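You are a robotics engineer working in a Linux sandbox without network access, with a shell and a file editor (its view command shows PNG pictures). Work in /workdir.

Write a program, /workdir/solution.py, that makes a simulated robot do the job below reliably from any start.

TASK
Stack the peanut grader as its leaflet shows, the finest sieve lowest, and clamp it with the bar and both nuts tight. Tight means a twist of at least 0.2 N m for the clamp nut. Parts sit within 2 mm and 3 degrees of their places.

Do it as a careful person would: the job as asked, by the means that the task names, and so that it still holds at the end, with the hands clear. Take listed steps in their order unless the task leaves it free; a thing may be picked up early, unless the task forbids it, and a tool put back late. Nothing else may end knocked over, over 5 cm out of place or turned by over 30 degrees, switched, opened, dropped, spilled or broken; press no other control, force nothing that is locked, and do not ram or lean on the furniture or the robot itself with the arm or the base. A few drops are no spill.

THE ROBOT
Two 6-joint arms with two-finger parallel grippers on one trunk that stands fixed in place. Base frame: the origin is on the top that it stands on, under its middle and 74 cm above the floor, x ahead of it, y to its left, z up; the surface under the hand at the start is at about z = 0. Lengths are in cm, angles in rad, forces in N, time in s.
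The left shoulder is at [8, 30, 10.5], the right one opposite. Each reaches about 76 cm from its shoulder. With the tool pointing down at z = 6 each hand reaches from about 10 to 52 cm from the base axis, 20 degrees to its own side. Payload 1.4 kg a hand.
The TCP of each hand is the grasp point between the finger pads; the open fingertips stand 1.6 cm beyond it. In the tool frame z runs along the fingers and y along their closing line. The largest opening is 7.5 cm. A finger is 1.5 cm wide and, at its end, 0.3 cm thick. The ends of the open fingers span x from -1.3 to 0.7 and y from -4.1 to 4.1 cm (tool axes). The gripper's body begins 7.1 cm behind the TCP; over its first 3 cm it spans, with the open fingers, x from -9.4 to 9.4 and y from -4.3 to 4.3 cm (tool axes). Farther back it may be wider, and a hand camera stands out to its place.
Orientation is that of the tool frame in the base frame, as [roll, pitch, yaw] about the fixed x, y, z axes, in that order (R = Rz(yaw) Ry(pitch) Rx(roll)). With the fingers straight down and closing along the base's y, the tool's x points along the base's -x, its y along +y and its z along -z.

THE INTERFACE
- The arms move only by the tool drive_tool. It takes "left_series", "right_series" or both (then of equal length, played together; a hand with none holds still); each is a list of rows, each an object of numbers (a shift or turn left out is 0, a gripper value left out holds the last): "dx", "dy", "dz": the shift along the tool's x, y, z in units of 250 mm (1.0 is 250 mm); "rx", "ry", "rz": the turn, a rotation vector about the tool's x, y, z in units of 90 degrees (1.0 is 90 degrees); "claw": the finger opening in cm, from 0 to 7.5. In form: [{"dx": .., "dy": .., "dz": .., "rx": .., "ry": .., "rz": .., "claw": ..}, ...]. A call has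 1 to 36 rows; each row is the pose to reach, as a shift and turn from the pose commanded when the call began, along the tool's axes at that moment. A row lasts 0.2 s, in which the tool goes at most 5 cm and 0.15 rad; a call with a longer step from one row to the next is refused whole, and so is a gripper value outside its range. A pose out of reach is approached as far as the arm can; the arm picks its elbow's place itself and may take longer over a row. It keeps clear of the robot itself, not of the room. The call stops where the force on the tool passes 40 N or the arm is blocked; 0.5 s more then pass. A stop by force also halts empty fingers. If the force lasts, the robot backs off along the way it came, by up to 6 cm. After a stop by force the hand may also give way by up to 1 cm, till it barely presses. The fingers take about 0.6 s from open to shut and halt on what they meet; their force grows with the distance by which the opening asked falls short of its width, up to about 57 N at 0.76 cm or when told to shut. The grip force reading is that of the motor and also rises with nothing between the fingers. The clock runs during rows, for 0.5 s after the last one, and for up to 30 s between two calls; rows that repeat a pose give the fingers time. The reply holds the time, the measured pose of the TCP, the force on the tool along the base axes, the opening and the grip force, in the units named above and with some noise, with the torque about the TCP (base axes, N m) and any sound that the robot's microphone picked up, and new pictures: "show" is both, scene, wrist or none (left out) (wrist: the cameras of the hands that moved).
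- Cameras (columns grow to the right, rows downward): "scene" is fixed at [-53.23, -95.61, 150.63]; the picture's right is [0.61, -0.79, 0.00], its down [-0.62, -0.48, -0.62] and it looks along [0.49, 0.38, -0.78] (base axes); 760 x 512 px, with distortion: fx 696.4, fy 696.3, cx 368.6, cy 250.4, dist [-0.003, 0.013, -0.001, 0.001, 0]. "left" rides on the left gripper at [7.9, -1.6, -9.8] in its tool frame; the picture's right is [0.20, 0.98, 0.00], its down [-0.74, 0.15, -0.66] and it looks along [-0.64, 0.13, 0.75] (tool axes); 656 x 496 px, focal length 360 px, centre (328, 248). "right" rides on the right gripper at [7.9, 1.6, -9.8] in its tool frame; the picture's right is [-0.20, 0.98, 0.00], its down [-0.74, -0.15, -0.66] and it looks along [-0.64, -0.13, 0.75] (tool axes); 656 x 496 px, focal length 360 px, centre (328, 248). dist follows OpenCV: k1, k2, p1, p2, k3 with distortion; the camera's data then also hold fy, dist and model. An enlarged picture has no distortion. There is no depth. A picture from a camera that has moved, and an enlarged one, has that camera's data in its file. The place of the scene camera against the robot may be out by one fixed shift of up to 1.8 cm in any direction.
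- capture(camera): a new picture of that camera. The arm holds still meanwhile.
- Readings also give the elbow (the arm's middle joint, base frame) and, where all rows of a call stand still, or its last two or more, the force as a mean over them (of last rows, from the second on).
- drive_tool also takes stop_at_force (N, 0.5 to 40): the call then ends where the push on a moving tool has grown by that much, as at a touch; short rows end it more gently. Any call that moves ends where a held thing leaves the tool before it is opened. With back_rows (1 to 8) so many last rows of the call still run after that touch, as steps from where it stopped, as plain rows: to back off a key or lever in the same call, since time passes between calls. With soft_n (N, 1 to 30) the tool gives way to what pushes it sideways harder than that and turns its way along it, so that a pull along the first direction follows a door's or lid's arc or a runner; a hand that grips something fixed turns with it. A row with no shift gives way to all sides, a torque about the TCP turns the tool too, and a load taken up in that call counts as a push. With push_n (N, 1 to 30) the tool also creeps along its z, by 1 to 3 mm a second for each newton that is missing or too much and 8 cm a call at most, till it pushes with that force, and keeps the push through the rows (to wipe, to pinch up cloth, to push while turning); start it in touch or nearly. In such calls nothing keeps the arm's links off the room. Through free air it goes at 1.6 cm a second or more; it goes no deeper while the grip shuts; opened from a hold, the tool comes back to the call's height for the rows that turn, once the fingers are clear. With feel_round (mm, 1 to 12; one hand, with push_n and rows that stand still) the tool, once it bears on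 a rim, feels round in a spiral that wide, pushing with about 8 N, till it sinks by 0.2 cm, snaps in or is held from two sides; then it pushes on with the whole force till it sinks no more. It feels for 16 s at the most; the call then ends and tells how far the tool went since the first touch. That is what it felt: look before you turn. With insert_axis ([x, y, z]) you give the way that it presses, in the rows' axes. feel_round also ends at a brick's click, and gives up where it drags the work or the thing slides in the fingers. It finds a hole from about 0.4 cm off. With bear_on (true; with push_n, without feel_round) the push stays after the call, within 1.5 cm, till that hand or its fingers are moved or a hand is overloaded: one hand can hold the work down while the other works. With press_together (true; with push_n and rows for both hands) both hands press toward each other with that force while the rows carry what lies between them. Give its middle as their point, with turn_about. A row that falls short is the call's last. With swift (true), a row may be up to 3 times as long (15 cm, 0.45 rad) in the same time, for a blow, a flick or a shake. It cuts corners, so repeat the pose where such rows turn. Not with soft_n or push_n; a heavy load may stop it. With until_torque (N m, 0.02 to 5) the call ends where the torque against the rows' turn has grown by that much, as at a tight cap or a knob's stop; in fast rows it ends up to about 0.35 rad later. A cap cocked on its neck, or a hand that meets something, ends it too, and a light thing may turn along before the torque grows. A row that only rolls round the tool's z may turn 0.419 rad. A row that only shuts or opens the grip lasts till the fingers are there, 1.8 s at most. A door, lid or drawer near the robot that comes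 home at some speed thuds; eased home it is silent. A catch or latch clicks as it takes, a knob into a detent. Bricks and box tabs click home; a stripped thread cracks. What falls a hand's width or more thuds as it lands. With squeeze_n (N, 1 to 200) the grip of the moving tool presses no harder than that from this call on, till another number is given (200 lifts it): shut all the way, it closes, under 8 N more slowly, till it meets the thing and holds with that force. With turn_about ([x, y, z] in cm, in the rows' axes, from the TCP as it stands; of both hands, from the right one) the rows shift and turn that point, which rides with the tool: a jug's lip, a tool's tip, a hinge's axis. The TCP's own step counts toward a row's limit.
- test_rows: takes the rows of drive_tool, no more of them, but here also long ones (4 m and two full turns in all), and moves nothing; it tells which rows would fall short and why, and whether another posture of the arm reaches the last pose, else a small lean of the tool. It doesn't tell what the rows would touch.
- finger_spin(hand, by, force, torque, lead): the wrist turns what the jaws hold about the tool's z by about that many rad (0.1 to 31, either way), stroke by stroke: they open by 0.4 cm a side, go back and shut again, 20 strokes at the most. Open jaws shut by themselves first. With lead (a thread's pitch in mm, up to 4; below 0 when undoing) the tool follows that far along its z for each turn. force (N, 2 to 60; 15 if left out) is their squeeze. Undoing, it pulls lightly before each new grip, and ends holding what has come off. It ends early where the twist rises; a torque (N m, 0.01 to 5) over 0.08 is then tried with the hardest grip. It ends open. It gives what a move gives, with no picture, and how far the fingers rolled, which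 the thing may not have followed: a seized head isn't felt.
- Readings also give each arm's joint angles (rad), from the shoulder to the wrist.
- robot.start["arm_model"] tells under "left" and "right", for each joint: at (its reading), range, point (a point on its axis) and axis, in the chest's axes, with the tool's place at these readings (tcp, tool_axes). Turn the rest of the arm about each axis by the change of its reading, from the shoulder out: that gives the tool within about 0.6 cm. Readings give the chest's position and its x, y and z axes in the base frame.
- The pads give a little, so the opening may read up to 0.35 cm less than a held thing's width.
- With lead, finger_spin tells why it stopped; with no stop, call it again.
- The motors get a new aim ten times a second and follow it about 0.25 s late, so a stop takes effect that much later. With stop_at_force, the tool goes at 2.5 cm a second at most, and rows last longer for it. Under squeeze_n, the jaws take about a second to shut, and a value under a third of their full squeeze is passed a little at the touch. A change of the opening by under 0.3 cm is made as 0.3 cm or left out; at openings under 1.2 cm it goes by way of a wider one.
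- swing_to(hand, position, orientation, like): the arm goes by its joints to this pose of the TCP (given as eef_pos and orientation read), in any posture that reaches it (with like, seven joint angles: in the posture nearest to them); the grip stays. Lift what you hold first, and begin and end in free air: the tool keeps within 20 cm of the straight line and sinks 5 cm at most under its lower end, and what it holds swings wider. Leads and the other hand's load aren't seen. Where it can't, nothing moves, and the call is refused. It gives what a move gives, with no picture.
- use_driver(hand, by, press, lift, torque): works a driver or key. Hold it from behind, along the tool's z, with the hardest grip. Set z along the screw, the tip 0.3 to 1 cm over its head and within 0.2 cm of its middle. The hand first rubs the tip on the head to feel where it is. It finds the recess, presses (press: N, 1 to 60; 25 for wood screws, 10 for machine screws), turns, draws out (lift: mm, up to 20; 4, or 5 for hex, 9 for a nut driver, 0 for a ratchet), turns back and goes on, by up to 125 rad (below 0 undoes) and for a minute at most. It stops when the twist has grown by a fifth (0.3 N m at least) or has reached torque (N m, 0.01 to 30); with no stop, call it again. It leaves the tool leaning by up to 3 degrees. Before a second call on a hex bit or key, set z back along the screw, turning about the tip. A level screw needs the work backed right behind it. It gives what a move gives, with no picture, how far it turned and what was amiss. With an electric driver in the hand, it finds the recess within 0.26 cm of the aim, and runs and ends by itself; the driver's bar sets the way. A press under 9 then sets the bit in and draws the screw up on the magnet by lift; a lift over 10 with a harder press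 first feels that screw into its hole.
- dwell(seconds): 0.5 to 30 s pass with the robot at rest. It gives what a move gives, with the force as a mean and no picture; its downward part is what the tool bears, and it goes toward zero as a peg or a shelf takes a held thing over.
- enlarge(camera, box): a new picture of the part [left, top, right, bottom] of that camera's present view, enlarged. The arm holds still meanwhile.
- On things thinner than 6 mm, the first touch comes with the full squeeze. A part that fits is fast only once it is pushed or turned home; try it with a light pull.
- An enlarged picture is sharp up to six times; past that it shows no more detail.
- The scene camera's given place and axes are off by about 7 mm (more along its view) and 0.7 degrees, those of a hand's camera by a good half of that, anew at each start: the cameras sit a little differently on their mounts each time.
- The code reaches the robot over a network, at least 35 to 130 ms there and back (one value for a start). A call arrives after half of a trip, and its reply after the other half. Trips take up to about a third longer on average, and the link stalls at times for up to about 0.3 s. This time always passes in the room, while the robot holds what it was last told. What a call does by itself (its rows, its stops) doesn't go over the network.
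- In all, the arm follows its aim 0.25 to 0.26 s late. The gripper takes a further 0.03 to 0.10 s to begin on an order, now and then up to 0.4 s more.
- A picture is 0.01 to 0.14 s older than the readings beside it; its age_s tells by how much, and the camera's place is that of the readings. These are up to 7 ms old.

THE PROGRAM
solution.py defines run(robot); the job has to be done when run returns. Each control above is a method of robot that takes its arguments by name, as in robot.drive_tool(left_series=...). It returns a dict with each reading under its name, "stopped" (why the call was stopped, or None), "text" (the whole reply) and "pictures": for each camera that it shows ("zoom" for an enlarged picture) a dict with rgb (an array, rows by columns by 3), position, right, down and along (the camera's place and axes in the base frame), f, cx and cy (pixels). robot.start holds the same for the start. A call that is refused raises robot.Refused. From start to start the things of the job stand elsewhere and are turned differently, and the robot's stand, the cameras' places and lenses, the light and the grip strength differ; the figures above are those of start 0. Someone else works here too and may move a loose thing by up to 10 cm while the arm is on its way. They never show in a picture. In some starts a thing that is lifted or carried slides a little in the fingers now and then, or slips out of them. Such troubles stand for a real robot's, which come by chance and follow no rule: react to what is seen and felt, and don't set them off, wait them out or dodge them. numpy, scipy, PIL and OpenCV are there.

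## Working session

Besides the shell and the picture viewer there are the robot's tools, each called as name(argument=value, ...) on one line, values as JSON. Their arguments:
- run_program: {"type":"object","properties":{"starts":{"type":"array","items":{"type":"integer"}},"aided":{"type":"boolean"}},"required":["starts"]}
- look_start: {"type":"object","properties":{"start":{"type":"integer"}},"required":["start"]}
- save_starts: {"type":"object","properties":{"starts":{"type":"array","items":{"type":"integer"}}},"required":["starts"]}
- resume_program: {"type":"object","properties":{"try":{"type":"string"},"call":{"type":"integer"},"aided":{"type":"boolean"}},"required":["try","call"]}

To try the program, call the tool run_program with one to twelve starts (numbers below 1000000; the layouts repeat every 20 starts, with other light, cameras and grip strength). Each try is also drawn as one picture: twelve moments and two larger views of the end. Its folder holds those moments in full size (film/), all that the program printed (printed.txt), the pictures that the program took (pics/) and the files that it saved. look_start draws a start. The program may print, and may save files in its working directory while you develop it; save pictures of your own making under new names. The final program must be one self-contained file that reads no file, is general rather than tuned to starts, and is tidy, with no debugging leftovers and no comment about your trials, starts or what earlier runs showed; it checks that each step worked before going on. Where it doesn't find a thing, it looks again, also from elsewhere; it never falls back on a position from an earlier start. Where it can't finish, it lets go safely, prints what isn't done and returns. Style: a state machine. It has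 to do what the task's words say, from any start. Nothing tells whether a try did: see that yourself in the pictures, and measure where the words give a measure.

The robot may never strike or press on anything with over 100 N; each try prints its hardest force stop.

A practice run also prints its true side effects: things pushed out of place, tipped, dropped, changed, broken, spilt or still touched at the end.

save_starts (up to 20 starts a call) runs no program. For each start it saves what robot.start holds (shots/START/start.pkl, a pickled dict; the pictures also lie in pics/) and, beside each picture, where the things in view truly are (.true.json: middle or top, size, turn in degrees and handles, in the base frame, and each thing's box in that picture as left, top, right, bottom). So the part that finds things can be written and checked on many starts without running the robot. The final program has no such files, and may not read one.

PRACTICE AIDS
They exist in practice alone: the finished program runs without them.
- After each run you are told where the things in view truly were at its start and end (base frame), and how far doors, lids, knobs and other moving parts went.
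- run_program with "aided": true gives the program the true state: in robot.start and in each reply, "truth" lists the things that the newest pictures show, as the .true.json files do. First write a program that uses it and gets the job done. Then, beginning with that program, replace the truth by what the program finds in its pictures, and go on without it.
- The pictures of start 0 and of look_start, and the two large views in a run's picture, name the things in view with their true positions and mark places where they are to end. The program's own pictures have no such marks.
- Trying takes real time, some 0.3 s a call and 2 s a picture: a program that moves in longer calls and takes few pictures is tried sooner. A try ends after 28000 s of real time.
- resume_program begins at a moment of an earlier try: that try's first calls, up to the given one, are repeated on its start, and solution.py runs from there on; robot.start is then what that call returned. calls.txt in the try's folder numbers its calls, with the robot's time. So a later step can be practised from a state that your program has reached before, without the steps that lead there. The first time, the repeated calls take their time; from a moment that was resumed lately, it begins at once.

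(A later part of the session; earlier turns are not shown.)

```bash
cd /workdir; cat src/40_plans.py
```

```text
# ---------------------------------------------------------------------------------------------------
# Choosing grips

LEANS = np.arange(10, 76, 5) * DEG
HOVER, RETREAT, END_ON = 5.0, 2.5, 57 * DEG
DESCENT = np.outer([HOVER, 2, 0], UP)
GOOD_ROOM, LEAST_ROOM = 2.2, 0.3
TUMBLED = 35 * DEG


@dataclass
class Transfer:
    """One pick and place. The goal is the thing's seat, or a stop on the way where the grip can change.

    Lean, side and heading give the grip at the pick; hold is the tool's pose at the goal, in the goal's axes.
    """
    name: str
    arm: "Arm"
    lean: float
    side: float
    heading: float
    goal: np.ndarray
    hold: np.ndarray
    final: bool
    troubles: int = 0


@dataclass
class Stroke:
    """The arc of headings along which a hand turns a nut down."""
    arm: "Arm"
    lean: float
    first: float
    last: float
    merit: float

    def tools(self, nut):
        count = int((self.first - self.last) / (6 * DEG)) + 2
        return grip_pose(NUTS[0], nut, np.linspace(self.first, self.last, count), self.lean)


def is_ring(name):
    return name in STACK[:-1]


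def grip_opening(name):
    return 2.4 if is_ring(name) else 3.3 if name == "bar" else 4.6


def release_opening(name):
    return 1.6 if is_ring(name) else 3.3 if name == "bar" else 4.2


def grip_pose(name, frame, heading, lean, side=0.0):
    """The tool's pose for a grip: on a ring's wall to one side, on the bar at or before its middle, else centred."""
    fingers = leaning(0.0, lean)
    pad = fingers @ ([-0.5, 0, 0.4] if is_ring(name) else [0, 0, 1.1])
    lowest = np.minimum((fingers @ [0.6, 0, 1.6])[..., 2], (fingers @ [-0.4, 0, 1.6])[..., 2])
    ahead, aside = (3.0 * side, 0.0) if name == "bar" else (0.0, WALL_MIDDLE * side)
    within = pose(fingers, vector(ahead - pad[..., 0], aside, (1.25 if name in STACK else 0.27) - lowest))
    return pose(upright(frame[:3, 2]) @ turn(2, heading), frame[:3, 3]) @ within


def tumbled_grip(frame, heading, lean):
    """The tool's pose for a grip across the head of a nut that does not stand upright."""
    if np.sin(slant(frame)) > 0.3:
        heading = heading + wrap(bearing(frame[:3, 2]) - heading, np.pi)
    fingers = leaning(heading, lean)
    place = apply(frame, 0.9 * UP) - fingers @ [0, 0, 1.0]
    ground = apply(frame, np.vstack(SHAPES[NUTS[0]].edges)[:, :3])[:, 2].min()
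    lowest = place[..., 2] + np.minimum((fingers @ [0.6, 0, 1.6])[..., 2], (fingers @ [-0.4, 0, 1.6])[..., 2])
    return pose(fingers, place + np.maximum(ground + 0.2 - lowest, 0)[..., None] * UP)


def leans_for(name):
    """The leans of a grip; the bar is not held so that the camera sees it just end on."""
    return LEANS[np.abs(LEANS - END_ON) > 10 * DEG] if name == "bar" else LEANS


def descent(name, lean):
    """Shifts from a grip on the way down to it. The hand looks from the first two, and at the bar never end on."""
    extra = 3.6 * (name == "bar") * (lean > END_ON)
    return np.stack([HOVER + extra, 3.2 + extra, 1.6 + extra / 2, 0 * extra], -1)[..., None] * UP


def sides_for(name):
    return np.array([1.0, -1.0] if is_ring(name) else [0.0, -1.0, 1.0] if name == "bar" else [0.0])


def headings_for(name, frame, step):
    if name == "bar":
        return wrap(bearing(upright(frame[:3, 2]).T @ frame[:3, 0]) + np.array([0, np.pi]))
    return np.arange(-165, 166, step) * DEG


def beside(hand, tools):
    """The shift of the held bar that uncovers the studs to the hand's camera."""
    return 2.6 * SIDE[hand] * tools[..., :3, 1] * [1, 1, 0]


def approach(name, hand, tools, side, stand):
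    """Shifts from the tool's pose at a seat, in the order in which the thing comes in; the last is the hand's way out."""
    if name not in STACK:
        aside = beside(hand, tools) * (name == "bar")
        tip = (POST_TOP - SHOULDER - (0 if name == "bar" else BAR_HEIGHT)) * UP
        return np.stack([aside + tip + 1.8 * UP, aside + tip + 0.8 * UP, 0 * aside + tip, 0 * aside,
                         0 * aside + (RETREAT + (name in NUTS)) * UP], -2)
    way = side * (tools[..., :3, 1] @ stand[:3, 1]) if is_ring(name) else tools[..., :3, 2] @ stand[:3, 1]
    out = -np.sign(way + 1e-9)[..., None] * stand[:3, 1] * (-1 if is_ring(name) else 1)
    return np.stack([far * out + high * UP for far, high in ((11.5, 3.2), (7.5, 3.0), (3.5, 2.4), (0, 1.8), (0, 0), (0, RETREAT))], -2)


def grip_table(world, name, frame, seat=False, step=5):
    """The room that each grip (arm, lean, side) has on a thing at this pose, and its best heading."""
    world, headings = world.supposing(name, None if seat else frame), headings_for(name, frame, step)
    lean, side, heading = np.meshgrid(leans_for(name), sides_for(name), headings, indexing="ij")
    tools = grip_pose(name, frame, heading, lean, side)
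    touch = world.bearers(frame) | {name}
    opening = release_opening(name) if seat else grip_opening(name)
    rooms, best = [], []
    for arm in world.arms.values():
        shifts = approach(name, arm.hand, tools, side, world.things["stand"]) if seat else descent(name, lean)
        room = world.clearance(arm, shifted(tools[..., None, :, :], shifts), opening, touch=touch)
        room = np.minimum(room.min(-1), GOOD_ROOM + 1)
        if seat and name in NUTS:
            room = np.min([np.roll(room, back, -1) for back in range(13)], axis=0)
        askew = np.abs(wrap(heading - bearing(frame[:3, 3] - arm_base(arm.hand))))
        merit = np.minimum(room, GOOD_ROOM) + 0.2 * (room - GOOD_ROOM - 1) - 0.1 * askew
        rooms.append(merit.max(-1) + 0.4)
        best.append(headings[merit.argmax(-1)])
    return np.array(rooms), np.array(best)


def free_spots(world, name, count):
    """Poses on the board where a thing could be put down, the roomiest first."""
    board, shape = world.things["board"], SHAPES[name]
    along, across, yaw = grid(np.arange(-30, 31, 5), np.arange(-12, 13, 4), [0] if shape.round else np.arange(6) * np.pi / 6)
    spots = board @ flat(along, across, BOARD_TOP, yaw)
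    points = apply(spots, shape.balls[:, :3])
    room = np.full(len(spots), 7.0)
    for other, frame in world.things.items():
        if other not in (name, "board"):
            room = np.minimum(room, distance(SHAPES[other].solids, frame, points).min(1))
    score = room - 0.08 * norm(spots[:, :2, 3] - [30, 0]) + RANDOM.uniform(0, 2, len(spots))
    return [spots[i] for i in np.argsort(-score) if room[i] > 2.5][:count]


def stops_for(world, name):
    """Where a thing can rest while the grip changes. On top of the stack, bar and nuts can be taken from the side."""
    stops = free_spots(world, name, 30 if name == "bar" else 10)
    if name == "bar":
        across = bearing(world.things["stand"][:3, 0])
        knob = world.things["lid"][:3, 3] + LID_HEIGHT * UP
        stops += [flat(*knob, across + angle * DEG) for angle in range(40, 141, 10)]
    if name in NUTS:
        stops.append(shifted(world.things["bar"], BAR_HEIGHT * UP))
    return stops


def plan_transfer(world, name, seats, toll=0.3, failures=()):
    """The first step of the roomiest way to bring a thing to one of the seats.

    Each stop counts as toll less room; grips like those of transfers that failed count as less roomy, too.
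    """
    best_lean = (40 if name == "bar" else 35 if name in NUTS else 20) * DEG
    liking = -0.8 * np.abs(leans_for(name) - best_lean)[:, None] - 0.3 * (sides_for(name) > 0) * (name == "bar")
    hands, leans, sides = np.meshgrid(list(world.arms), leans_for(name), sides_for(name), indexing="ij")
    grudge = sum(((hands == old.arm.hand) * (0.15 + 0.35 * (np.abs(leans - old.lean) < 7 * DEG) * (sides == old.side))
                  for old in failures if old.name == name), np.zeros(leans.shape))
    frames = [world.things[name]] + seats
    tables = [grip_table(world, name, frame, seat=index > 0) for index, frame in enumerate(frames)]

    def link(first, second):
        rooms = np.minimum(tables[first][0], tables[second][0])
        rooms = np.where(rooms < LEAST_ROOM, rooms - 1000, rooms - grudge)
        merit = rooms + 0.1 * (tables[first][0] + tables[second][0]) + liking
        choice = np.unravel_index(merit.argmax(), merit.shape)
        return rooms[choice], choice

    worth = {index: np.inf for index in range(1, len(frames))}
    if max(link(0, index)[0] for index in worth) < 1.3:
        frames += stops_for(world, name)
        tables += [grip_table(world, name, frame, step=15) for frame in frames[len(tables):]]
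        for _ in range(2):
            worth |= {stop: max(min(link(stop, onward)[0], value) for onward, value in worth.items()) - toll
                      for stop in range(len(seats) + 1, len(frames))}
    goal = max(worth, key=lambda index: min(link(0, index)[0] - toll * (index > len(seats)), worth[index]))
    room, choice = link(0, goal)
    if room < -500:
        raise Trouble(f"no grip reaches the {name}")
    arm, lean, side = list(world.arms.values())[choice[0]], leans_for(name)[choice[1]], sides_for(name)[choice[2]]
    hold = inverse(frames[goal]) @ grip_pose(name, frames[goal], tables[goal][1][choice], lean, side)
    return Transfer(name, arm, lean, side, tables[0][1][choice], frames[goal], hold, goal <= len(seats))


def plan_righting(world, name):
    """A transfer that pitches a tumbled nut as near to upright as the hand can, and sets it down to fall flat."""
    frame, spots = world.things[name], np.array(free_spots(world, name, 8))
    heading, lean = grid(np.arange(-150, 151, 15) * DEG, np.arange(-35, 56, 5) * DEG)
    picks, fingers = tumbled_grip(frame, heading, lean), leaning(heading, lean)
    places = pose(fingers, spots[:, None, :3, 3] + 1.3 * UP - fingers @ [0, 0, 1.0])
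    tilts = np.arccos(np.clip(frame[:3, 2] @ picks[:, :3, :3] @ fingers[:, 2].T, -1, 1))
    best, plan = -np.inf, None
    for arm in world.arms.values():
        at_pick, at_place = (world.clearance(arm, shifted(tools[..., None, :, :], DESCENT), grip_opening(name),
                                             touch={name}).min(-1) for tools in (picks, places))
        rooms = np.minimum(at_pick[:, None], at_place.max(0))
        merit = np.where(rooms > LEAST_ROOM, np.minimum(rooms, 1.5) - np.maximum(tilts, 0.3) / (15 * DEG), -np.inf)
        merit += RANDOM.uniform(0, 0.1, len(lean))
        pick, place = np.unravel_index(merit.argmax(), merit.shape)
        if merit[pick, place] > best:
            spot, hold = at_place[:, place].argmax(), inverse(frame) @ picks[pick]
            goal = places[spot, place] @ inverse(hold)
            goal = shifted(goal, (BOARD_TOP - apply(goal, np.vstack(SHAPES[name].edges)[:, :3])[:, 2].min()) * UP)
            best, plan = merit[pick, place], Transfer(name, arm, lean[pick], 0.0, heading[pick], goal, hold, False)
    if plan is None:
        raise Trouble(f"no grip reaches the tumbled {name}")
    return plan


def clamped(load):
    """The load's pose nearest to the one noted that the shut fingers allow: square between them, and centred."""
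    frame = load.frame
    for axis in (2, 0) if load.name == "bar" else (2,):
        along = frame[:3, axis]
        frame = nudged(frame, np.r_[0, 0, 0, np.cross(along, along * [1, 0, 1] / norm(along * [1, 0, 1]))])
    return shifted(frame, [0, np.sign(frame[1, 3]) * WALL_MIDDLE * is_ring(load.name) - frame[1, 3], 0])


def tool_for(load, goal, hold):
    """The tool's pose that brings the load to a goal, held about as planned."""
    yaw = bearing((hold @ load.frame)[:3, 0])
    return goal @ flat(0, 0, 0, yaw if SHAPES[load.name].round else np.pi * np.round(yaw / np.pi)) @ inverse(load.frame)


def orbit(tool, frame, angles):
    """The tool's poses as it turns about a frame's z axis."""
    return frame @ flat(0, 0, 0, angles) @ inverse(frame) @ tool


def best_stroke(world, arms, leans, nut):
    """The long and roomy stroke that turns a nut down best."""
    headings = np.arange(-165, 166, 5) * DEG
    tools = grip_pose(NUTS[0], nut, *np.meshgrid(headings, leans))
    strokes = []
    for arm in arms:
        rooms = np.min([world.clearance(arm, shifted(tools, rise * UP), release_opening(NUTS[0]), touch=set(world.things))
                        for rise in (0, 1.5)], axis=0)
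        for lean, room in zip(leans, rooms):
            for count in range(5, 27):
                least = np.lib.stride_tricks.sliding_window_view(room, count).min(1)
                start = least.argmax()
                merit = 3 * min(least[start], 1.6) + 0.2 * least[start] + 0.12 * count - 3 * abs(lean - 35 * DEG)
                if least[start] > LEAST_ROOM:
                    strokes.append(Stroke(arm, lean, headings[start + count - 1], headings[start], merit))
    if not strokes:
        raise Trouble("no hand has room to turn the nut")
    return max(strokes, key=lambda stroke: stroke.merit)


def view_poses(world, arm, target, nearest, farthest, opening):
    """Tool poses with room to spare from which the hand's camera has a point in view below the fingers."""
    count = 1500
    radial = bearing(target - arm_base(arm.hand))
    rot = leaning(radial + RANDOM.uniform(-1.6, 1.6, count), RANDOM.uniform(-10, 50, count) * DEG,
                  RANDOM.uniform(-0.3, 0.3, count))
    rays = vector(RANDOM.uniform(-0.25, 0.25, count), RANDOM.uniform(-0.38, -0.15, count), 1)
    within = apply(arm.mount, rays * RANDOM.uniform(nearest, farthest, (count, 1)))
    tools = pose(rot, target - (rot @ within[..., None])[..., 0])
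    return tools[(world.clearance(arm, tools, opening) > 3.5) & (tools[:, 2, 3] > 9)]


def clarity(shot, points, cameras=None):
    """How well a shot shows each point on the table, from 0 to 1, or would if it were taken from other cameras' poses."""
    cameras = shot.camera if cameras is None else cameras
    rays = cameras[..., None, :3, 3] - points
    shown = shot.shows(apply(shot.camera @ inverse(cameras), points).reshape(-1, 3)).reshape(rays.shape[:-1])
    return shown * ramp(rays[..., 2] / norm(rays), 0.3, 0.75) * np.minimum(1, 0.11 * shot.focal / norm(rays))


def plan_sweep(world, places, shots, count):
    """Arms and tool poses whose pictures add most to what the shots show of some places."""
    options, views = [], []
    for arm in world.arms.values():
        params = RANDOM.uniform([12, -5, 9, -2.2, -0.4, -0.5], [48, 52, 34, 2.2, 0.9, 0.5], (5000, 6))
        tools = from_params(params * [1, SIDE[arm.hand], 1, 1, 1, 1])
        tools = tools[joint_margin(joints_for(arm.hand, tools)) > 0.1]
        tools = tools[world.clearance(arm, tools, arm.opening) > 3.0]
        options += [(arm, tool) for tool in tools]
        views.append(clarity(arm.shot(arm.robot.start["pictures"][arm.hand]), places, tools @ arm.mount))
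    views, chosen = np.vstack(views), []
    cover = sum((clarity(shot, places) for shot in shots), np.zeros(len(places)))
    eyes = np.array([(tool @ arm.mount)[:3, 3] for arm, tool in options])
    while len(chosen) < count and views.any():
        best = (-np.expm1(-2 * views) @ np.exp(-2 * cover)).argmax()
        chosen.append(options[best])
        cover += views[best]
        views[norm(eyes - eyes[best]) < 8] = 0
    return sorted(chosen, key=lambda option: (option[0].hand, to_params(option[1])[3]))


def rest_pose(world, arm):
    """A pose out of the other arm's way, swung as far outward as there is room."""
    height = 18.0 if "board" in world.things else 28.0
    swing = SIDE[arm.hand] * np.array([45, 35, 25, 15, 5, 0, -10]) * DEG
    tools = pose(leaning(swing, (height - 3) * 1.3 * DEG), arm_base(arm.hand) + vector(30 * np.cos(swing), 30 * np.sin(swing), height - 10.5))
    return tools[np.argmax(np.minimum(world.clearance(arm, tools, 2.4), 3.0))]
```

```bash
cd /workdir; ls runs | tail -12; cat lib/lg.sh lib/barlog.sh; for s in 70 83; do echo == $s; W=170 lib/barlog.sh 040_start$s | grep -v '^        fit' | tail -75; done
```

```text
039_start58
039_start63
039_start66
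039_start67
039_start68
040_start60
040_start62
040_start70
040_start78
040_start83
040_start86
040_start87
#!/bin/bash
# lg.sh RUN : the log without fit lines
grep -v "^        fit" /workdir/runs/$1*/log.txt | cut -c1-${W:-165}
#!/bin/bash
# the bar part of a log, with the last fit of each sight
awk '/^reach bar/{f=1} /^reach first/{f=0} f' /workdir/runs/$1*/log.txt | grep -v settle | cut -c1-${W:-150}
== 70
    sight [720] [-0.17 -0.14 -2.42] [-0.76  1.73 -0.04] load [0.79 0.04 3.36] F [10.0, 0.0, 3.7] TRUE [ 0.42  0.16 20.25] tilt 0
    sight [722] [-0.1  -0.11 -2.41] [-0.62  1.08  0.25] load [0.79 0.03 3.35] F [-9.1, -0.8, -3.9] TRUE [ 0.41  0.06 20.25] tilt 0
    sight [724] [-0.12 -0.11 -2.4 ] [-0.48  1.59 -0.03] load [0.79 0.02 3.35] F [-8.5, 0.1, -2.9] TRUE [ 0.41  0.06 20.25] tilt 0
    sight [726] [-0.01 -0.08 -2.39] [-0.55  1.94 -0.55] load [0.8  0.03 3.35] F [-8.7, 1.1, -2.6] TRUE [ 0.4  -0.04 20.25] tilt 0
    sight [728] [-0.07  0.44 -2.46] [-1.34  2.13 -0.48] load [0.81 0.02 3.35] F [-8.8, 1.4, -2.6] TRUE [ 0.91  0.01 20.35] tilt 0
    sight [730] [-0.08  0.4  -2.41] [-0.7   0.73  0.  ] load [0.83 0.02 3.35] F [-10.4, -1.7, -4.2] TRUE [ 0.91  0.01 20.35] tilt 0
    sight [732] [-0.23  0.05 -2.47] [-1.1   0.17  0.06] load [0.81 0.02 3.33] F [4.0, -2.1, 6.3] TRUE [ 0.52  0.15 20.35] tilt 0
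    sight [734] [-0.25 -0.28 -2.38] [-0.59  0.34 -0.02] load [0.87 0.07 3.29] F [8.5, -0.9, 2.3] TRUE [ 0.13  0.29 20.25] tilt 0
    sight [736] [ 0.01 -0.68 -2.41] [-0.86  2.29 -0.1 ] load [0.85 0.03 3.29] F [10.2, -0.7, 3.5] TRUE [-0.3   0.03 20.25] tilt 0
align bar [737] t=1427 cpu=138 real=2759
    sight [738] [ 0.34 -0.65 -3.97] [-0.4   1.26 -0.26] load [0.88 0.06 3.29] F [-9.6, -0.4, -5.8] TRUE [-0.23 -0.28 21.95] tilt 0
    sight [745] [-2.62 -0.65 -3.23] [ 0.98  0.65 -0.82] load [0.83 0.01 3.41] F [-11.4, 0.6, -7.0] TRUE [ 0.28  2.69 21.15] tilt 0
    sight [752] [-2.61 -0.2  -4.12] [-0.26  0.45 -0.05] load [0.83 0.01 3.41] F [-9.7, 0.7, -5.8] TRUE [ 0.68  2.64 22.05] tilt 0
thread bar [752] t=1446 cpu=140 real=2791
    sight [760] [-0.11  0.13 -3.39] [-0.46 -0.83  0.41] load [0.8  0.01 3.37] F [4.2, -0.3, 0.1] TRUE [ 0.69  0.13 21.25] tilt 3
    sight [767] [-0.04  0.18 -2.87] [-0.59  0.51  0.26] load [0.81 0.   3.37] F [5.6, -0.2, 1.4] TRUE [ 0.61  0.04 20.75] tilt 0
    sight [774] [ 0.04 -0.04 -2.73] [ 0.05 -0.99 -0.24] load [0.82 0.02 3.36] F [5.2, 1.8, -1.0] TRUE [ 0.3  -0.03 20.55] tilt 0
    sight [776] [-0.02 -0.14 -2.4 ] [-0.57  1.62 -0.09] load [0.83 0.02 3.34] F [9.7, 0.8, 4.1] TRUE [ 0.3  -0.03 20.25] tilt 0
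    sight [778] [-0.1  -0.19 -2.41] [-0.49 -0.7   0.41] load [0.84 0.03 3.32] F [-8.6, -0.8, -3.0] TRUE [ 0.31  0.07 20.25] tilt 0
    sight [780] [-0.06 -0.16 -2.4 ] [-0.71  0.84 -0.18] load [0.86 0.05 3.28] F [6.8, 1.4, 6.2] TRUE [ 0.31  0.07 20.25] tilt 0
    sight [782] [ 0.04 -0.07 -2.39] [-0.94  1.91 -0.99] load [0.91 0.06 3.24] F [-7.7, 2.3, -1.3] TRUE [ 0.3  -0.03 20.35] tilt 0
    sight [784] [-0.16  0.45 -2.39] [-0.9   1.5  -0.62] load [0.87 0.05 3.26] F [-7.0, 1.0, -3.8] TRUE [ 0.82  0.12 20.25] tilt 0
    sight [786] [-0.35  0.32 -2.39] [-0.7  -0.5   0.22] load [0.9  0.06 3.26] F [4.1, -1.3, 7.8] TRUE [ 0.74  0.32 20.25] tilt 0
    sight [788] [-0.22 -0.09 -2.44] [-1.04  1.55 -0.14] load [0.87 0.04 3.31] F [10.0, -0.8, 4.4] TRUE [ 0.42  0.16 20.35] tilt 0
    sight [790] [-0.15 -0.12 -2.43] [-1.05  1.81 -0.09] load [0.86 0.03 3.3 ] F [-6.8, -1.7, -2.0] TRUE [ 0.31  0.07 20.35] tilt 0
    sight [792] [-0.   -0.46 -2.06] [-0.12 -0.89  0.43] load [0.88 0.03 3.28] F [-2.5, -2.9, -1.4] TRUE [-0.1   0.01 19.95] tilt 0
align bar [793] t=1510 cpu=147 real=2980
    sight [794] [-0.07 -0.6  -3.73] [0.07 0.5  0.22] load [0.89 0.02 3.28] F [-10.2, -1.6, -6.3] TRUE [-0.09  0.11 21.65] tilt 0
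    sight [799] [-2.47 -0.51 -3.79] [ 0.23  0.23 -0.33] load [0.89 0.01 3.28] F [-4.3, 0.3, -7.7] TRUE [ 0.26  2.49 21.75] tilt 0
thread bar [799] t=1518 cpu=148 real=2994
    sight [805] [-0.16  0.15 -3.49] [-0.26 -0.2   0.17] load [0.9  0.03 3.29] F [-7.9, -0.4, -6.3] TRUE [ 0.72  0.13 21.45] tilt 0
    sight [812] [-0.02  0.25 -2.94] [-0.62 -1.06  0.07] load [0.87 0.05 3.27] F [-0.1, -0.1, -1.1] TRUE [ 0.61  0.04 20.75] tilt 0
    sight [819] [ 0.08 -0.01 -2.65] [ 0.56 -0.58  0.03] load [0.89 0.03 3.29] F [8.2, 0.5, 2.6] TRUE [ 0.3  -0.03 20.55] tilt 0
    sight [821] [ 0.19 -0.37 -2.43] [ 0.67  0.82 -0.81] load [0.82 0.02 3.39] F [5.9, 0.9, 1.8] TRUE [ 0.08 -0.21 20.25] tilt 0
    sight [823] [ 0.09 -0.42 -2.21] [-2.08  2.39 -0.02] load [ 0.82 -0.    3.38] F [9.0, 1.0, 2.3] TRUE [ 0.09 -0.11 20.05] tilt 0
    sight [825] [-0.02 -0.43 -2.25] [-1.23  0.65 -0.51] load [0.81 0.01 3.38] F [-10.3, 3.4, -5.8] TRUE [ 0.1  -0.01 20.15] tilt 0
    sight [827] [-0.01 -0.41 -2.27] [-1.41  0.94 -0.53] load [0.8  0.01 3.38] F [-9.2, 5.3, -4.4] TRUE [ 0.1  -0.01 20.15] tilt 0
    sight [829] [ 0.12 -0.37 -2.28] [-1.44  1.54 -1.68] load [ 0.81 -0.    3.37] F [-5.4, 4.4, -2.4] TRUE [ 0.09 -0.11 20.15] tilt 0
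    sight [831] [ 0.27 -0.35 -2.29] [-1.24  1.4  -1.53] load [0.84 0.   3.34] F [11.5, 4.1, 3.0] TRUE [ 0.07 -0.31 20.15] tilt 0
    sight [833] [ 0.22 -0.31 -2.23] [-1.73 -0.12 -1.04] load [0.84 0.02 3.33] F [3.4, 1.1, 2.2] TRUE [ 0.08 -0.21 20.15] tilt 0
    sight [835] [ 0.15 -0.36 -2.21] [-1.92  0.15 -0.5 ] load [0.86 0.02 3.31] F [8.1, -0.7, 2.1] TRUE [ 0.09 -0.11 20.05] tilt 0
    sight [837] [ 0.13 -0.47 -2.29] [-0.91 -1.   -0.48] load [0.87 0.04 3.3 ] F [-9.5, -4.4, -4.8] TRUE [-0.11 -0.09 20.15] tilt 0
feel_for_studs bar [837] t=1575 cpu=155 real=3164
    sight [838] [ 0.14 -0.55 -2.34] [-0.38 -0.87 -0.59] load [0.86 0.04 3.31] F [-9.7, -3.0, -4.8] TRUE [-0.11 -0.09 20.15] tilt 0
    relax [838] twist 0.09 F [-9.7, -3.0, -4.8] grip 57.0
      [840 drive_tool] stopped in row 3 (right hand): it sank and bears again, or is held from two sides; the commanded pose is now the measured one the right tool went s
    felt [840] t=1584
    sight [842] [-0.08 -0.55 -0.16] [-1.12  3.44  0.92] load [ 0.9  -0.05  3.26] F [-1.7, 0.3, 0.9] TRUE [-0.13  0.01 18.05] tilt 3
    relax [842] twist 0.04 F [-1.7, 0.3, 0.9] grip 56.7
      [844 drive_tool] None the right tool went since the first touch: [-0.1, -0.05, -0.02]
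    felt [844] t=1605
    sight [846] [-0.17 -0.52 -0.32] [-2.57 10.8   1.07] load [ 1.12 -0.02  3.1 ] F [0.5, -0.8, 0.8] TRUE [-0.17  0.01 18.05] tilt 7
align bar [847] t=1610 cpu=156 real=3327
    sight [848] [-0.14 -0.36 -4.55] [-2.21 10.88 -0.05] load [1.24 0.06 3.13] F [-4.7, -0.6, -5.1] TRUE [-0.16  0.11 22.45] tilt 7
    sight [855] [-2.26 -0.51 -3.56] [ 1.41 -0.66 -0.05] load [1.26 0.06 3.13] F [8.0, 0.5, 1.3] TRUE [ 0.09  2.3  21.55] tilt 5
    sight [862] [-2.37 -0.35 -3.51] [ 0.14 -1.5   0.22] load [1.26 0.05 3.12] F [9.5, 0.0, 1.2] TRUE [ 0.31  2.48 21.45] tilt 5
    sight [869] [-2.46 -0.22 -3.79] [ 0.19 -0.13  0.67] load [1.26 0.05 3.12] F [-7.2, 0.1, -4.2] TRUE [ 0.31  2.38 21.75] tilt 4
thread bar [869] t=1638 cpu=158 real=3376
    sight [874] [ 0.01  0.04 -3.35] [-0.02 -0.59 -0.37] load [1.26 0.06 3.13] F [-4.6, 0.5, -2.6] TRUE [ 0.47  0.05 21.25] tilt 4
    sight [877] [-0.07 -0.04 -2.75] [-0.17 -0.65 -0.13] load [1.24 0.07 3.14] F [7.2, 0.0, 0.7] TRUE [ 0.48  0.05 20.65] tilt 3
    sight [879] [-0.08  0.02 -2.4 ] [-0.6   1.14  0.05] load [1.24 0.06 3.15] F [6.1, -1.1, 3.1] TRUE [ 0.51  0.05 20.25] tilt 0
    sight [881] [-0.06 -0.07 -2.42] [-0.51  0.09 -0.14] load [1.23 0.07 3.18] F [-6.2, -2.2, -0.5] TRUE [ 0.41  0.06 20.25] tilt 0
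    sight [883] [-0.13 -0.05 -2.46] [-0.96  1.58 -0.12] load [1.21 0.05 3.19] F [5.1, 0.2, 3.3] TRUE [ 0.41  0.06 20.25] tilt 0
    sight [885] [-0.17  0.06 -2.42] [-0.5   2.24 -0.37] load [1.2  0.04 3.19] F [-9.3, 2.1, -3.7] TRUE [ 0.42  0.16 20.25] tilt 0
    sight [887] [-0.11  0.31 -2.48] [-0.88  2.46 -0.99] load [1.2  0.04 3.19] F [-3.4, 2.0, -0.3] TRUE [ 0.61  0.04 20.35] tilt 0
    sight [889] [-0.3   0.03 -2.54] [-1.32 -0.32 -0.06] load [1.19 0.06 3.2 ] F [6.1, -1.2, 4.1] TRUE [ 0.5   0.25 20.35] tilt 3
    sight [891] [-0.31  0.09 -2.42] [-0.62  2.18 -0.24] load [1.22 0.05 3.18] F [6.9, 1.2, 0.9] TRUE [ 0.53  0.25 20.25] tilt 0
    sight [893] [-0.22 -0.35 -2.44] [-0.7   1.7  -0.26] load [1.22 0.04 3.17] F [2.0, -2.9, 3.0] TRUE [ 0.23  0.28 20.25] tilt 0
    sight [895] [-0.24 -0.66 -2.45] [-1.12  0.25 -0.06] load [1.24 0.05 3.16] F [2.5, -3.9, 5.0] TRUE [-0.2   0.32 20.25] tilt 3
feel_for_studs bar [895] t=1680 cpu=163 real=3533
    sight [896] [-0.24 -0.64 -2.44] [-1.12  0.19  0.05] load [1.26 0.05 3.15] F [3.2, -3.1, 4.9] TRUE [-0.2   0.32 20.25] tilt 3
    relax [896] twist 0.06 F [3.2, -3.1, 4.9] grip 57.0
      [898 drive_tool] stopped in row 3 (right hand): the held thing left the tool; the commanded pose is now the measured one the right tool went since the first touch: 
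    felt [898] t=1695
  TROUBLE the bar is not in the hand
== 83
set_down bar [320] t=625 cpu=86 real=963
    relax [321] twist -0.09 F [-0.2, 1.2, 7.7] grip 59.5
release bar [322] t=628 cpu=86 real=971
reach bar [325] t=632 cpu=86 real=976
    plan bar right lean 40 side 0.0 pick 30 place [-10.01  40.  ] final False goal [ 40.16 -15.19  19.15] slant 0
grasp bar [328] t=647 cpu=88 real=988
    shut [334] 2.31
carry bar [336] t=657 cpu=88 real=1002
    sight [338] [ 0.02 -0.27 -2.5 ] [ 0.75  0.14 -0.26] load [ 0.85 -0.01  1.86] F [5.0, 4.6, 3.9] TRUE [-0.29  0.13 20.35] tilt 0
align bar [338] t=664 cpu=89 real=1011
    sight [339] [ 0.04 -0.26 -2.48] [ 0.65  0.08 -0.23] load [ 0.85 -0.01  1.86] F [3.6, 5.1, 3.6] TRUE [-0.29  0.13 20.35] tilt 0
    sight [346] [-0.04  0.04 -0.53] [-0.37  0.13  0.08] load [0.87 0.   1.82] F [0.4, 3.1, 2.5] TRUE [ 0.    0.   18.35] tilt 0
lower bar [346] t=674 cpu=90 real=1026
    sight [348] [-0.36  0.03 -0.09] [-0.28  1.2   0.34] load [0.87 0.   1.82] F [4.2, 4.0, 7.6] TRUE [ 0.2   0.22 17.95] tilt 0
    relax [348] twist 0.02 F [4.2, 4.0, 7.6] grip 59.1
release bar [349] t=677 cpu=90 real=1038
find bar [352] t=681 cpu=91 real=1044
reach bar [360] t=706 cpu=94 real=1068
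    plan bar left lean 70 side -1.0 pick -10 place [-50.04  70.  ] final True goal [ 40.32 -15.3   19.2 ] slant 0
grasp bar [364] t=723 cpu=95 real=1082
    shut [369] 2.33
carry bar [371] t=733 cpu=96 real=1096
    sight [373] [-1.58 -1.88 -3.  ] [-1.48 -0.15 -0.09] load [-0.46  0.03  4.49] F [-5.0, 4.7, -5.0] TRUE [-0.48  2.31 20.95] tilt 0
align bar [373] t=737 cpu=96 real=1102
    sight [374] [-1.6  -1.86 -3.05] [-1.34 -0.2  -0.11] load [-0.44  0.03  4.46] F [-4.7, 4.2, -4.6] TRUE [-0.48  2.31 20.95] tilt 0
    sight [381] [-2.01 -1.68 -4.  ] [ 0.17 -0.11  0.  ] load [-0.43  0.03  4.43] F [0.1, -0.2, -2.5] TRUE [-0.07  2.62 21.95] tilt 0
thread bar [381] t=746 cpu=97 real=1117
    sight [386] [-0.32  0.03 -3.47] [ 0.07 -0.42  0.15] load [-0.57  0.06  4.67] F [1.7, -1.3, 2.0] TRUE [-0.07  0.07 21.25] tilt 0
    sight [393] [ 0.06 -0.04 -2.91] [ 0.28  0.57 -0.1 ] load [-0.58  0.07  4.65] F [-0.8, 2.0, -1.7] TRUE [-0.28 -0.16 20.65] tilt 0
    sight [395] [ 0.14  0.17 -2.53] [0.4  0.91 0.23] load [-0.52  0.05  4.55] F [-0.6, 0.4, 3.1] TRUE [-0.13 -0.29 20.35] tilt 0
    sight [397] [-0.12  0.45 -2.57] [1.03 0.27 0.43] load [-0.57  0.07  4.64] F [-5.7, 5.5, -2.7] TRUE [ 0.16 -0.28 20.35] tilt 0
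    sight [399] [-0.12  0.38 -2.6 ] [1.26 0.09 0.38] load [-0.6   0.07  4.69] F [4.9, -5.7, 2.7] TRUE [ 0.08 -0.21 20.35] tilt 0
    sight [401] [-0.19  0.11 -2.52] [ 1.61  1.04 -0.2 ] load [-0.57  0.07  4.64] F [7.4, -8.8, 1.8] TRUE [ 0.    0.   20.35] tilt 0
    sight [403] [-0.21  0.1  -2.53] [ 1.72  0.97 -0.3 ] load [-0.56  0.07  4.62] F [9.2, -10.7, 0.2] TRUE [ 0.    0.   20.35] tilt 0
    sight [405] [-0.22  0.11 -2.54] [ 1.68  1.09 -0.27] load [-0.57  0.08  4.63] F [2.8, -1.4, -1.8] TRUE [ 0.    0.   20.35] tilt 0
    sight [407] [-0.28  0.18 -2.34] [ 1.33  0.4  -0.15] load [-0.6   0.07  4.66] F [-3.2, 5.0, -3.4] TRUE [ 0.    0.   20.15] tilt 0
    sight [409] [-0.21  0.15 -1.86] [0.14 0.56 0.11] load [-0.53  0.02  4.55] F [-5.2, 6.8, -5.2] TRUE [ 0.07  0.07 19.65] tilt 0
let_down bar [409] t=789 cpu=103 real=1239
    sight [410] [-0.21  0.15 -1.87] [-0.12  0.87 -0.02] load [-0.52  0.02  4.53] F [-3.9, 6.5, -5.4] TRUE [ 0.07  0.07 19.65] tilt 0
    sight [412] [-0.05  0.07 -1.33] [ 0.46  0.32 -0.17] load [-0.47  0.02  4.46] F [0.4, -1.2, 2.8] TRUE [ 0.    0.   19.15] tilt 0
    sight [414] [ 0.01  0.06 -1.14] [0.52 0.58 0.09] load [-0.44  0.01  4.43] F [-0.3, -0.3, 2.1] TRUE [-0.07 -0.07 18.95] tilt 0
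feel_for_studs bar [414] t=797 cpu=105 real=1266
    sight [415] [ 0.04  0.06 -1.04] [0.33 0.07 0.1 ] load [-0.37 -0.    4.42] F [-0.2, -0.3, 1.5] TRUE [-0.07 -0.07 18.95] tilt 0
    relax [415] twist 0.11 F [-0.2, -0.3, 1.5] grip 58.9
      [417 drive_tool] None the left tool went since the first touch: [0.0, 0.2, -0.18]
    felt [417] t=818
  TROUBLE the bar is not in the hand
recover bar [419] t=820 cpu=106 real=1348
carry bar [421] t=823 cpu=106 real=1356
    sight [423] [-2.24 -1.62 -4.21] [-0.13  0.58 -0.06] load [0.48 0.07 4.38] F [4.4, -5.3, 0.2] TRUE [ 0.14  2.7  22.05] tilt 0
align bar [423] t=825 cpu=106 real=1359
    sight [424] [-2.21 -1.64 -4.19] [-0.18  0.62  0.08] load [0.48 0.07 4.38] F [4.2, -4.6, 0.7] TRUE [ 0.14  2.7  22.05] tilt 0
    sight [429] [-2.06 -1.82 -3.82] [-0.17  0.03  0.02] load [0.48 0.07 4.37] F [-0.5, 0.5, -3.7] TRUE [-0.07  2.62 21.65] tilt 0
thread bar [429] t=832 cpu=107 real=1370
    sight [437] [-0.16 -0.19 -3.55] [ 0.37 -0.19 -0.37] load [0.49 0.08 4.36] F [0.8, 0.6, -0.1] TRUE [-0.01  0.14 21.35] tilt 0
    sight [442] [ 0.12  0.09 -2.8 ] [-0.25 -0.02  0.15] load [0.49 0.08 4.36] F [-0.7, 0.4, 0.5] TRUE [ 0.01 -0.28 20.65] tilt 0
    sight [447] [ 0.11  0.07 -2.83] [-0.17  0.05  0.1 ] load [0.5  0.09 4.35] F [1.3, -1.5, 1.2] TRUE [ 0.01 -0.28 20.75] tilt 0
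    sight [454] [ 0.03 -0.05 -2.66] [-0.14  0.07 -0.06] load [0.5  0.08 4.35] F [-1.3, 1.5, -2.1] TRUE [ 0.01 -0.14 20.55] tilt 0
    sight [456] [-0.12  0.16 -2.41] [ 0.26  0.28 -0.04] load [0.51 0.08 4.35] F [-1.0, 1.0, 2.8] TRUE [ 0.15 -0.13 20.25] tilt 0
    sight [458] [-0.38  0.49 -2.7 ] [1.29 0.58 0.16] load [0.42 0.1  4.46] F [-1.9, 2.4, 2.2] TRUE [ 0.43 -0.12 20.35] tilt 0
    sight [460] [-0.15  0.09 -2.19] [-0.34  0.73  0.  ] load [0.48 0.09 4.46] F [3.9, -4.4, -0.3] TRUE [ 0.07 -0.07 19.95] tilt 0
    sight [462] [-0.05 -0.06 -2.05] [ 1.5   0.53 -0.27] load [0.47 0.1  4.38] F [7.5, -8.9, -0.6] TRUE [-0.07 -0.07 19.85] tilt 0
    sight [464] [-0.04  0.02 -2.12] [0.5  1.59 0.17] load [0.49 0.06 4.38] F [6.8, -9.3, -4.4] TRUE [-0.07 -0.07 19.85] tilt 0
    sight [466] [-0.04 -0.   -2.1 ] [0.85 1.08 0.01] load [0.5  0.05 4.38] F [5.4, -5.2, -5.8] TRUE [ 0.    0.   19.85] tilt 0
    sight [468] [-0.01  0.   -2.  ] [0.58 0.16 0.03] load [0.51 0.05 4.39] F [-4.2, 4.2, -4.0] TRUE [-0.07 -0.07 19.85] tilt 0
let_down bar [468] t=884 cpu=112 real=1475
    sight [469] [-0.03  0.04 -2.06] [0.58 0.14 0.05] load [0.52 0.05 4.39] F [-3.7, 5.2, -3.4] TRUE [-0.07 -0.07 19.95] tilt 0
    sight [471] [ 0.03  0.04 -1.27] [ 0.13 -0.4   0.24] load [0.53 0.01 4.39] F [0.1, 0.6, 3.0] TRUE [-0.07 -0.07 19.15] tilt 0
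    sight [473] [-0.06 -0.06 -0.69] [ 0.08 -0.18 -0.28] load [0.54 0.03 4.39] F [0.3, 0.1, 2.9] TRUE [-0.07  0.07 18.55] tilt 0
    sight [475] [-0.15  0.04 -0.07] [-0.53  0.17 -0.1 ] load [0.55 0.04 4.38] F [0.1, 0.2, 2.6] TRUE [ 0.07  0.07 17.95] tilt 0
    relax [475] twist 0.06 F [0.1, 0.2, 2.6] grip 58.9
release bar [476] t=895 cpu=113 real=1500
inspect bar [478] t=898 cpu=113 real=1504
    placed [480] bar [ 0.06 -0.02 17.97] tilt 0.3 TRUE [ 0.07  0.07 17.95] tilt 0
choose bar [480] t=902 cpu=114 real=1508
```

```bash
cd /workdir; W=175 lib/lg.sh 040_start62 | grep -v settle | awk '/^choose yellow/{f=1} /^reach lid/{f=0} f' | head -120; ls shots | tr '\n' ' '
```

```text
choose yellow [215] t=417 cpu=61 real=665
reach red [217] t=423 cpu=61 real=670
    plan red right lean 25 side 1.0 pick 75 place [75. 25.] final True goal [ 38.16 -13.42  13.6 ] slant 0
grasp red [220] t=433 cpu=62 real=679
    shut [225] 0.27
carry red [227] t=442 cpu=63 real=693
    sight [229] [11.57  0.59 -3.53] [-0.16  0.38 -0.35] load [ 0.87 -4.94  2.74] F [-0.2, 1.5, -3.4] TRUE [  0.1  -11.6   15.95] tilt 0
    sight [231] [ 7.53  0.56 -2.88] [ 0.58 -0.36 -0.1 ] load [ 0.88 -4.94  2.74] F [-4.9, -1.5, -4.5] TRUE [ 0.2  -7.5  15.25] tilt 0
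align red [232] t=453 cpu=64 real=712
    sight [233] [ 0.4  -0.03 -1.64] [ 0.19 -0.23 -0.1 ] load [ 0.9  -4.94  2.73] F [-6.4, -1.4, -4.5] TRUE [-0.1  -0.3  13.95] tilt 0
    sight [239] [ 0.03  0.01 -1.17] [-0.1  -0.32 -0.05] load [ 0.91 -4.91  2.71] F [5.6, 2.7, 3.0] TRUE [-0.1   0.1  13.45] tilt 0
lower red [239] t=461 cpu=65 real=727
    sight [241] [-0.07 -0.04  0.12] [-0.29  0.45 -0.2 ] load [ 0.9  -4.91  2.69] F [5.6, 1.3, 4.5] TRUE [-0.1   0.1  12.35] tilt 0
    relax [241] twist 0.04 F [5.6, 1.3, 4.5] grip 60.2
release red [242] t=466 cpu=66 real=748
inspect red [244] t=469 cpu=66 real=751
    placed [246] red [-0.1   0.15 12.35] tilt 0.3 TRUE [-0.1   0.1  12.35] tilt 0
    placed [249] red [-0.06  0.17 12.38] tilt 0.8 TRUE [-0.1   0.1  12.35] tilt 0
reach red [249] t=483 cpu=67 real=764
    plan red right lean 30 side 1.0 pick 50 place [50. 30.] final True goal [ 38.15 -13.42  13.6 ] slant 0
grasp red [253] t=496 cpu=68 real=775
    shut [258] 0.31
carry red [260] t=506 cpu=68 real=791
align red [260] t=506 cpu=68 real=791
    sight [261] [ 0.18  0.15 -2.78] [ 0.86  0.75 -0.12] load [ 1.13 -4.89  2.73] F [-6.4, -2.2, -5.6] TRUE [ 0.1  -0.2  15.15] tilt 0
    sight [266] [ 0.03 -0.07 -1.12] [-0.03  0.24 -0.05] load [ 1.13 -4.89  2.72] F [-3.3, -1.3, -3.2] TRUE [-0.1   0.   13.55] tilt 0
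lower red [266] t=513 cpu=69 real=803
    sight [268] [-0.07 -0.06  0.08] [-0.6   0.98 -0.45] load [ 1.13 -4.89  2.68] F [4.6, 2.9, 3.9] TRUE [-0.1   0.1  12.35] tilt 0
    relax [268] twist -0.01 F [4.6, 2.9, 3.9] grip 60.1
release red [269] t=517 cpu=69 real=821
inspect red [271] t=520 cpu=69 real=824
    placed [273] red [-0.17  0.19 12.3 ] tilt 0.2 TRUE [-0.1   0.1  12.35] tilt 0
    placed [276] red [-0.05  0.14 12.41] tilt 0.5 TRUE [-0.1   0.1  12.35] tilt 0
reach red [276] t=534 cpu=70 real=836
    plan red right lean 30 side 1.0 pick 55 place [50. 30.] final True goal [ 38.14 -13.44  13.6 ] slant 0
grasp red [280] t=547 cpu=71 real=847
    shut [284] 0.27
carry red [286] t=554 cpu=71 real=858
align red [286] t=554 cpu=71 real=858
    sight [287] [ 0.08  0.03 -3.1 ] [1.22 2.07 0.01] load [ 1.02 -4.92  2.37] F [-5.2, -1.8, -4.7] TRUE [ 0.1  -0.2  15.45] tilt 0
    sight [294] [ 0.11  0.15 -1.11] [ 0.09  0.33 -0.02] load [ 1.03 -4.9   2.34] F [0.0, 0.4, -4.3] TRUE [ 0.2   0.   13.35] tilt 0
    sight [300] [-0.15 -0.11 -0.93] [ 0.13 -0.32 -0.02] load [ 1.03 -4.91  2.35] F [1.8, 0.3, 1.2] TRUE [ 0.    0.1  13.35] tilt 0
    sight [306] [ 0.19  0.14 -1.26] [-0.05  0.3  -0.06] load [ 1.03 -4.91  2.34] F [-0.3, 1.1, -0.5] TRUE [ 0.2  -0.1  13.45] tilt 0
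    sight [312] [ 0.03  0.04 -1.01] [ 0.17 -0.1  -0.06] load [ 1.02 -4.91  2.34] F [-1.6, -0.3, -3.2] TRUE [ 0.1   0.1  13.25] tilt 0
lower red [312] t=585 cpu=74 real=910
    sight [314] [-0.    0.01 -0.06] [0.06 0.51 0.37] load [ 1.01 -4.91  2.31] F [2.8, 2.1, 5.9] TRUE [ 0.1   0.2  12.35] tilt 0
    relax [314] twist 0.07 F [2.8, 2.1, 5.9] grip 59.8
release red [315] t=590 cpu=75 real=930
inspect red [317] t=593 cpu=75 real=940
    placed [319] red [ 0.05  0.32 12.28] tilt 0.3 TRUE [ 0.1   0.2  12.35] tilt 0
    placed [322] red [ 0.09  0.18 12.42] tilt 0.3 TRUE [ 0.1   0.2  12.35] tilt 0
reach red [322] t=606 cpu=76 real=950
    plan red right lean 30 side 1.0 pick 55 place [50. 30.] final True goal [ 38.11 -13.52  13.6 ] slant 0
grasp red [326] t=619 cpu=76 real=960
    shut [330] 0.31
carry red [332] t=627 cpu=77 real=971
align red [332] t=627 cpu=77 real=971
    sight [333] [ 0.01 -0.   -2.96] [0.9  1.72 0.12] load [ 1.07 -4.91  2.49] F [-4.5, -1.8, -5.1] TRUE [ 0.2   0.   15.35] tilt 0
    sight [340] [ 0.03  0.04 -0.93] [-0.03 -0.27  0.2 ] load [ 1.08 -4.9   2.47] F [-0.9, -1.4, -2.0] TRUE [ 0.3  -0.1  13.45] tilt 0
lower red [340] t=637 cpu=78 real=988
    sight [342] [-0.09 -0.01  0.14] [0.28 0.52 0.21] load [ 1.08 -4.88  2.44] F [3.8, 2.3, 5.0] TRUE [ 0.3   0.1  12.35] tilt 0
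    relax [342] twist -0.03 F [3.8, 2.3, 5.0] grip 59.9
release red [343] t=641 cpu=78 real=1004
inspect red [345] t=644 cpu=78 real=1009
    placed [347] red [ 0.23  0.2  12.3 ] tilt 0.1 TRUE [ 0.3   0.1  12.35] tilt 0
    placed [350] red [ 0.29  0.13 12.38] tilt 0.2 TRUE [ 0.3   0.1  12.35] tilt 0
reach red [350] t=659 cpu=79 real=1022
    plan red right lean 30 side 1.0 pick 50 place [50. 30.] final True goal [ 38.07 -13.57  13.6 ] slant 0
grasp red [354] t=673 cpu=80 real=1033
    shut [358] 0.31
carry red [360] t=681 cpu=80 real=1044
align red [360] t=681 cpu=80 real=1044
    sight [361] [ 0.08  0.1  -3.12] [ 0.83  2.45 -0.12] load [ 1.07 -4.91  2.45] F [-3.9, -3.1, -4.3] TRUE [ 0.4  -0.2  15.65] tilt 0
    sight [367] [-0.06  0.05 -1.06] [-0.03 -0.05  0.13] load [ 1.08 -4.9   2.43] F [2.3, 1.7, 1.0] TRUE [ 0.4   0.   13.55] tilt 0
lower red [367] t=689 cpu=81 real=1058
    sight [369] [-0.03  0.03  0.12] [0.25 0.39 0.22] load [ 1.06 -4.9   2.39] F [3.7, 1.4, 4.1] TRUE [ 0.4   0.   12.35] tilt 0
    relax [369] twist -0.02 F [3.7, 1.4, 4.1] grip 59.8
release red [370] t=694 cpu=81 real=1074
inspect red [372] t=696 cpu=81 real=1077
    placed [374] red [ 0.37  0.01 12.32] tilt 0.2 TRUE [ 0.4   0.   12.35] tilt 0
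    placed [377] red [ 0.31 -0.05 12.41] tilt 0.6 TRUE [ 0.4   0.   12.35] tilt 0
reach red [377] t=712 cpu=82 real=1090
    plan red right lean 25 side 1.0 pick 70 place [75. 25.] final True goal [ 38.04 -13.66  13.6 ] slant 0
grasp red [381] t=725 cpu=83 real=1101
    shut [385] 0.31
carry red [387] t=733 cpu=84 real=1114
align red [387] t=733 cpu=84 real=1114
    sight [388] [ 0.18  0.14 -3.23] [-0.28  1.76 -0.45] load [ 0.86 -4.87  2.8 ] F [-4.8, -2.2, -5.2] TRUE [ 0.4  -0.1  15.55] tilt 0
    sight [390] [-0.07 -0.01 -0.94] [0.48 0.22 0.32] load [ 0.87 -4.89  2.81] F [-0.2, -0.5, 2.1] TRUE [ 0.3   0.1  13.35] tilt 0
lower red [390] t=737 cpu=85 real=1122
    sight [392] [ 0.02 -0.1   0.13] [-0.45  0.09 -0.23] load [ 0.85 -4.88  2.77] F [3.3, 2.8, 2.9] TRUE [ 0.3   0.   12.35] tilt 0
centre red [392] t=740 cpu=85 real=1134
    sight [396] [ 0.03  0.04 -0.15] [0.33 0.25 0.2 ] load [ 0.87 -4.91  2.8 ] F [1.5, 0.5, 2.4] TRUE [ 0.4   0.   12.65] tilt 0
release red [396] t=745 cpu=86 real=1157
inspect red [398] t=749 cpu=86 real=1164
    placed [400] red [ 0.31  0.06 12.25] tilt 0.2 TRUE [ 0.4  -0.1  12.35] tilt 0
    placed [403] red [ 0.39 -0.02 12.37] tilt 0.1 TRUE [ 0.4  -0.1  12.35] tilt 0
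reach red [403] t=765 cpu=86 real=1176
    plan red right lean 25 side 1.0 pick 70 place [75. 25.] final True goal [ 38.06 -13.69  13.6 ] slant 0
grasp red [407] t=779 cpu=87 real=1186
    shut [412] 0.31
carry red [414] t=788 cpu=88 real=1202
align red [414] t=788 cpu=88 real=1202
    sight [415] [-0.06 -0.   -3.11] [ 0.43  1.06 -0.45] load [ 0.85 -4.87  2.75] F [-5.4, -2.2, -5.5] TRUE [ 0.3   0.1  15.55] tilt 0
    sight [422] [-0.06  0.1  -0.98] [0.22 0.3  0.75] load [ 0.85 -4.89  2.76] F [0.6, -0.4, -0.4] TRUE [ 0.5   0.   13.45] tilt 0
lower red [422] t=798 cpu=89 real=1217
    sight [424] [-0.06 -0.03  0.12] [-0.02  0.19 -0.25] load [ 0.84 -4.87  2.69] F [3.9, 2.7, 5.8] TRUE [ 0.3   0.1  12.35] tilt 0
    relax [424] twist -0.09 F [3.9, 2.7, 5.8] grip 60.1
release red [425] t=802 cpu=90 real=1234
inspect red [427] t=805 cpu=90 real=1237
    placed [429] red [ 0.25  0.18 12.32] tilt 0.4 TRUE [ 0.3   0.1  12.35] tilt 0
    placed [432] red [ 0.35  0.1  12.39] tilt 0.6 TRUE [ 0.3   0.1  12.35] tilt 0
reach red [432] t=818 cpu=90 real=1247
    plan red right lean 25 side 1.0 pick 70 place [75. 25.] final True goal [ 38.08 -13.66  13.6 ] slant 0
grasp red [436] t=831 cpu=91 real=1257
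    shut [440] 0.31
carry red [442] t=839 cpu=92 real=1271
align red [442] t=839 cpu=92 real=1271
    sight [443] [ 0.04  0.07 -3.15] [ 0.11  1.95 -0.31] load [ 0.81 -4.9   2.68] F [-4.5, -1.6, -6.2] TRUE [ 0.4   0.   15.45] tilt 0
    sight [449] [-0.13 -0.02 -0.9 ] [0.05 0.12 0.41] load [ 0.81 -4.91  2.66] F [-2.2, -0.1, -3.9] TRUE [ 0.3   0.2  13.35] tilt 0
0 1 10 11 12 13 14 15 16 17 18 19 2 3 4 5 6 7 8 9 
```

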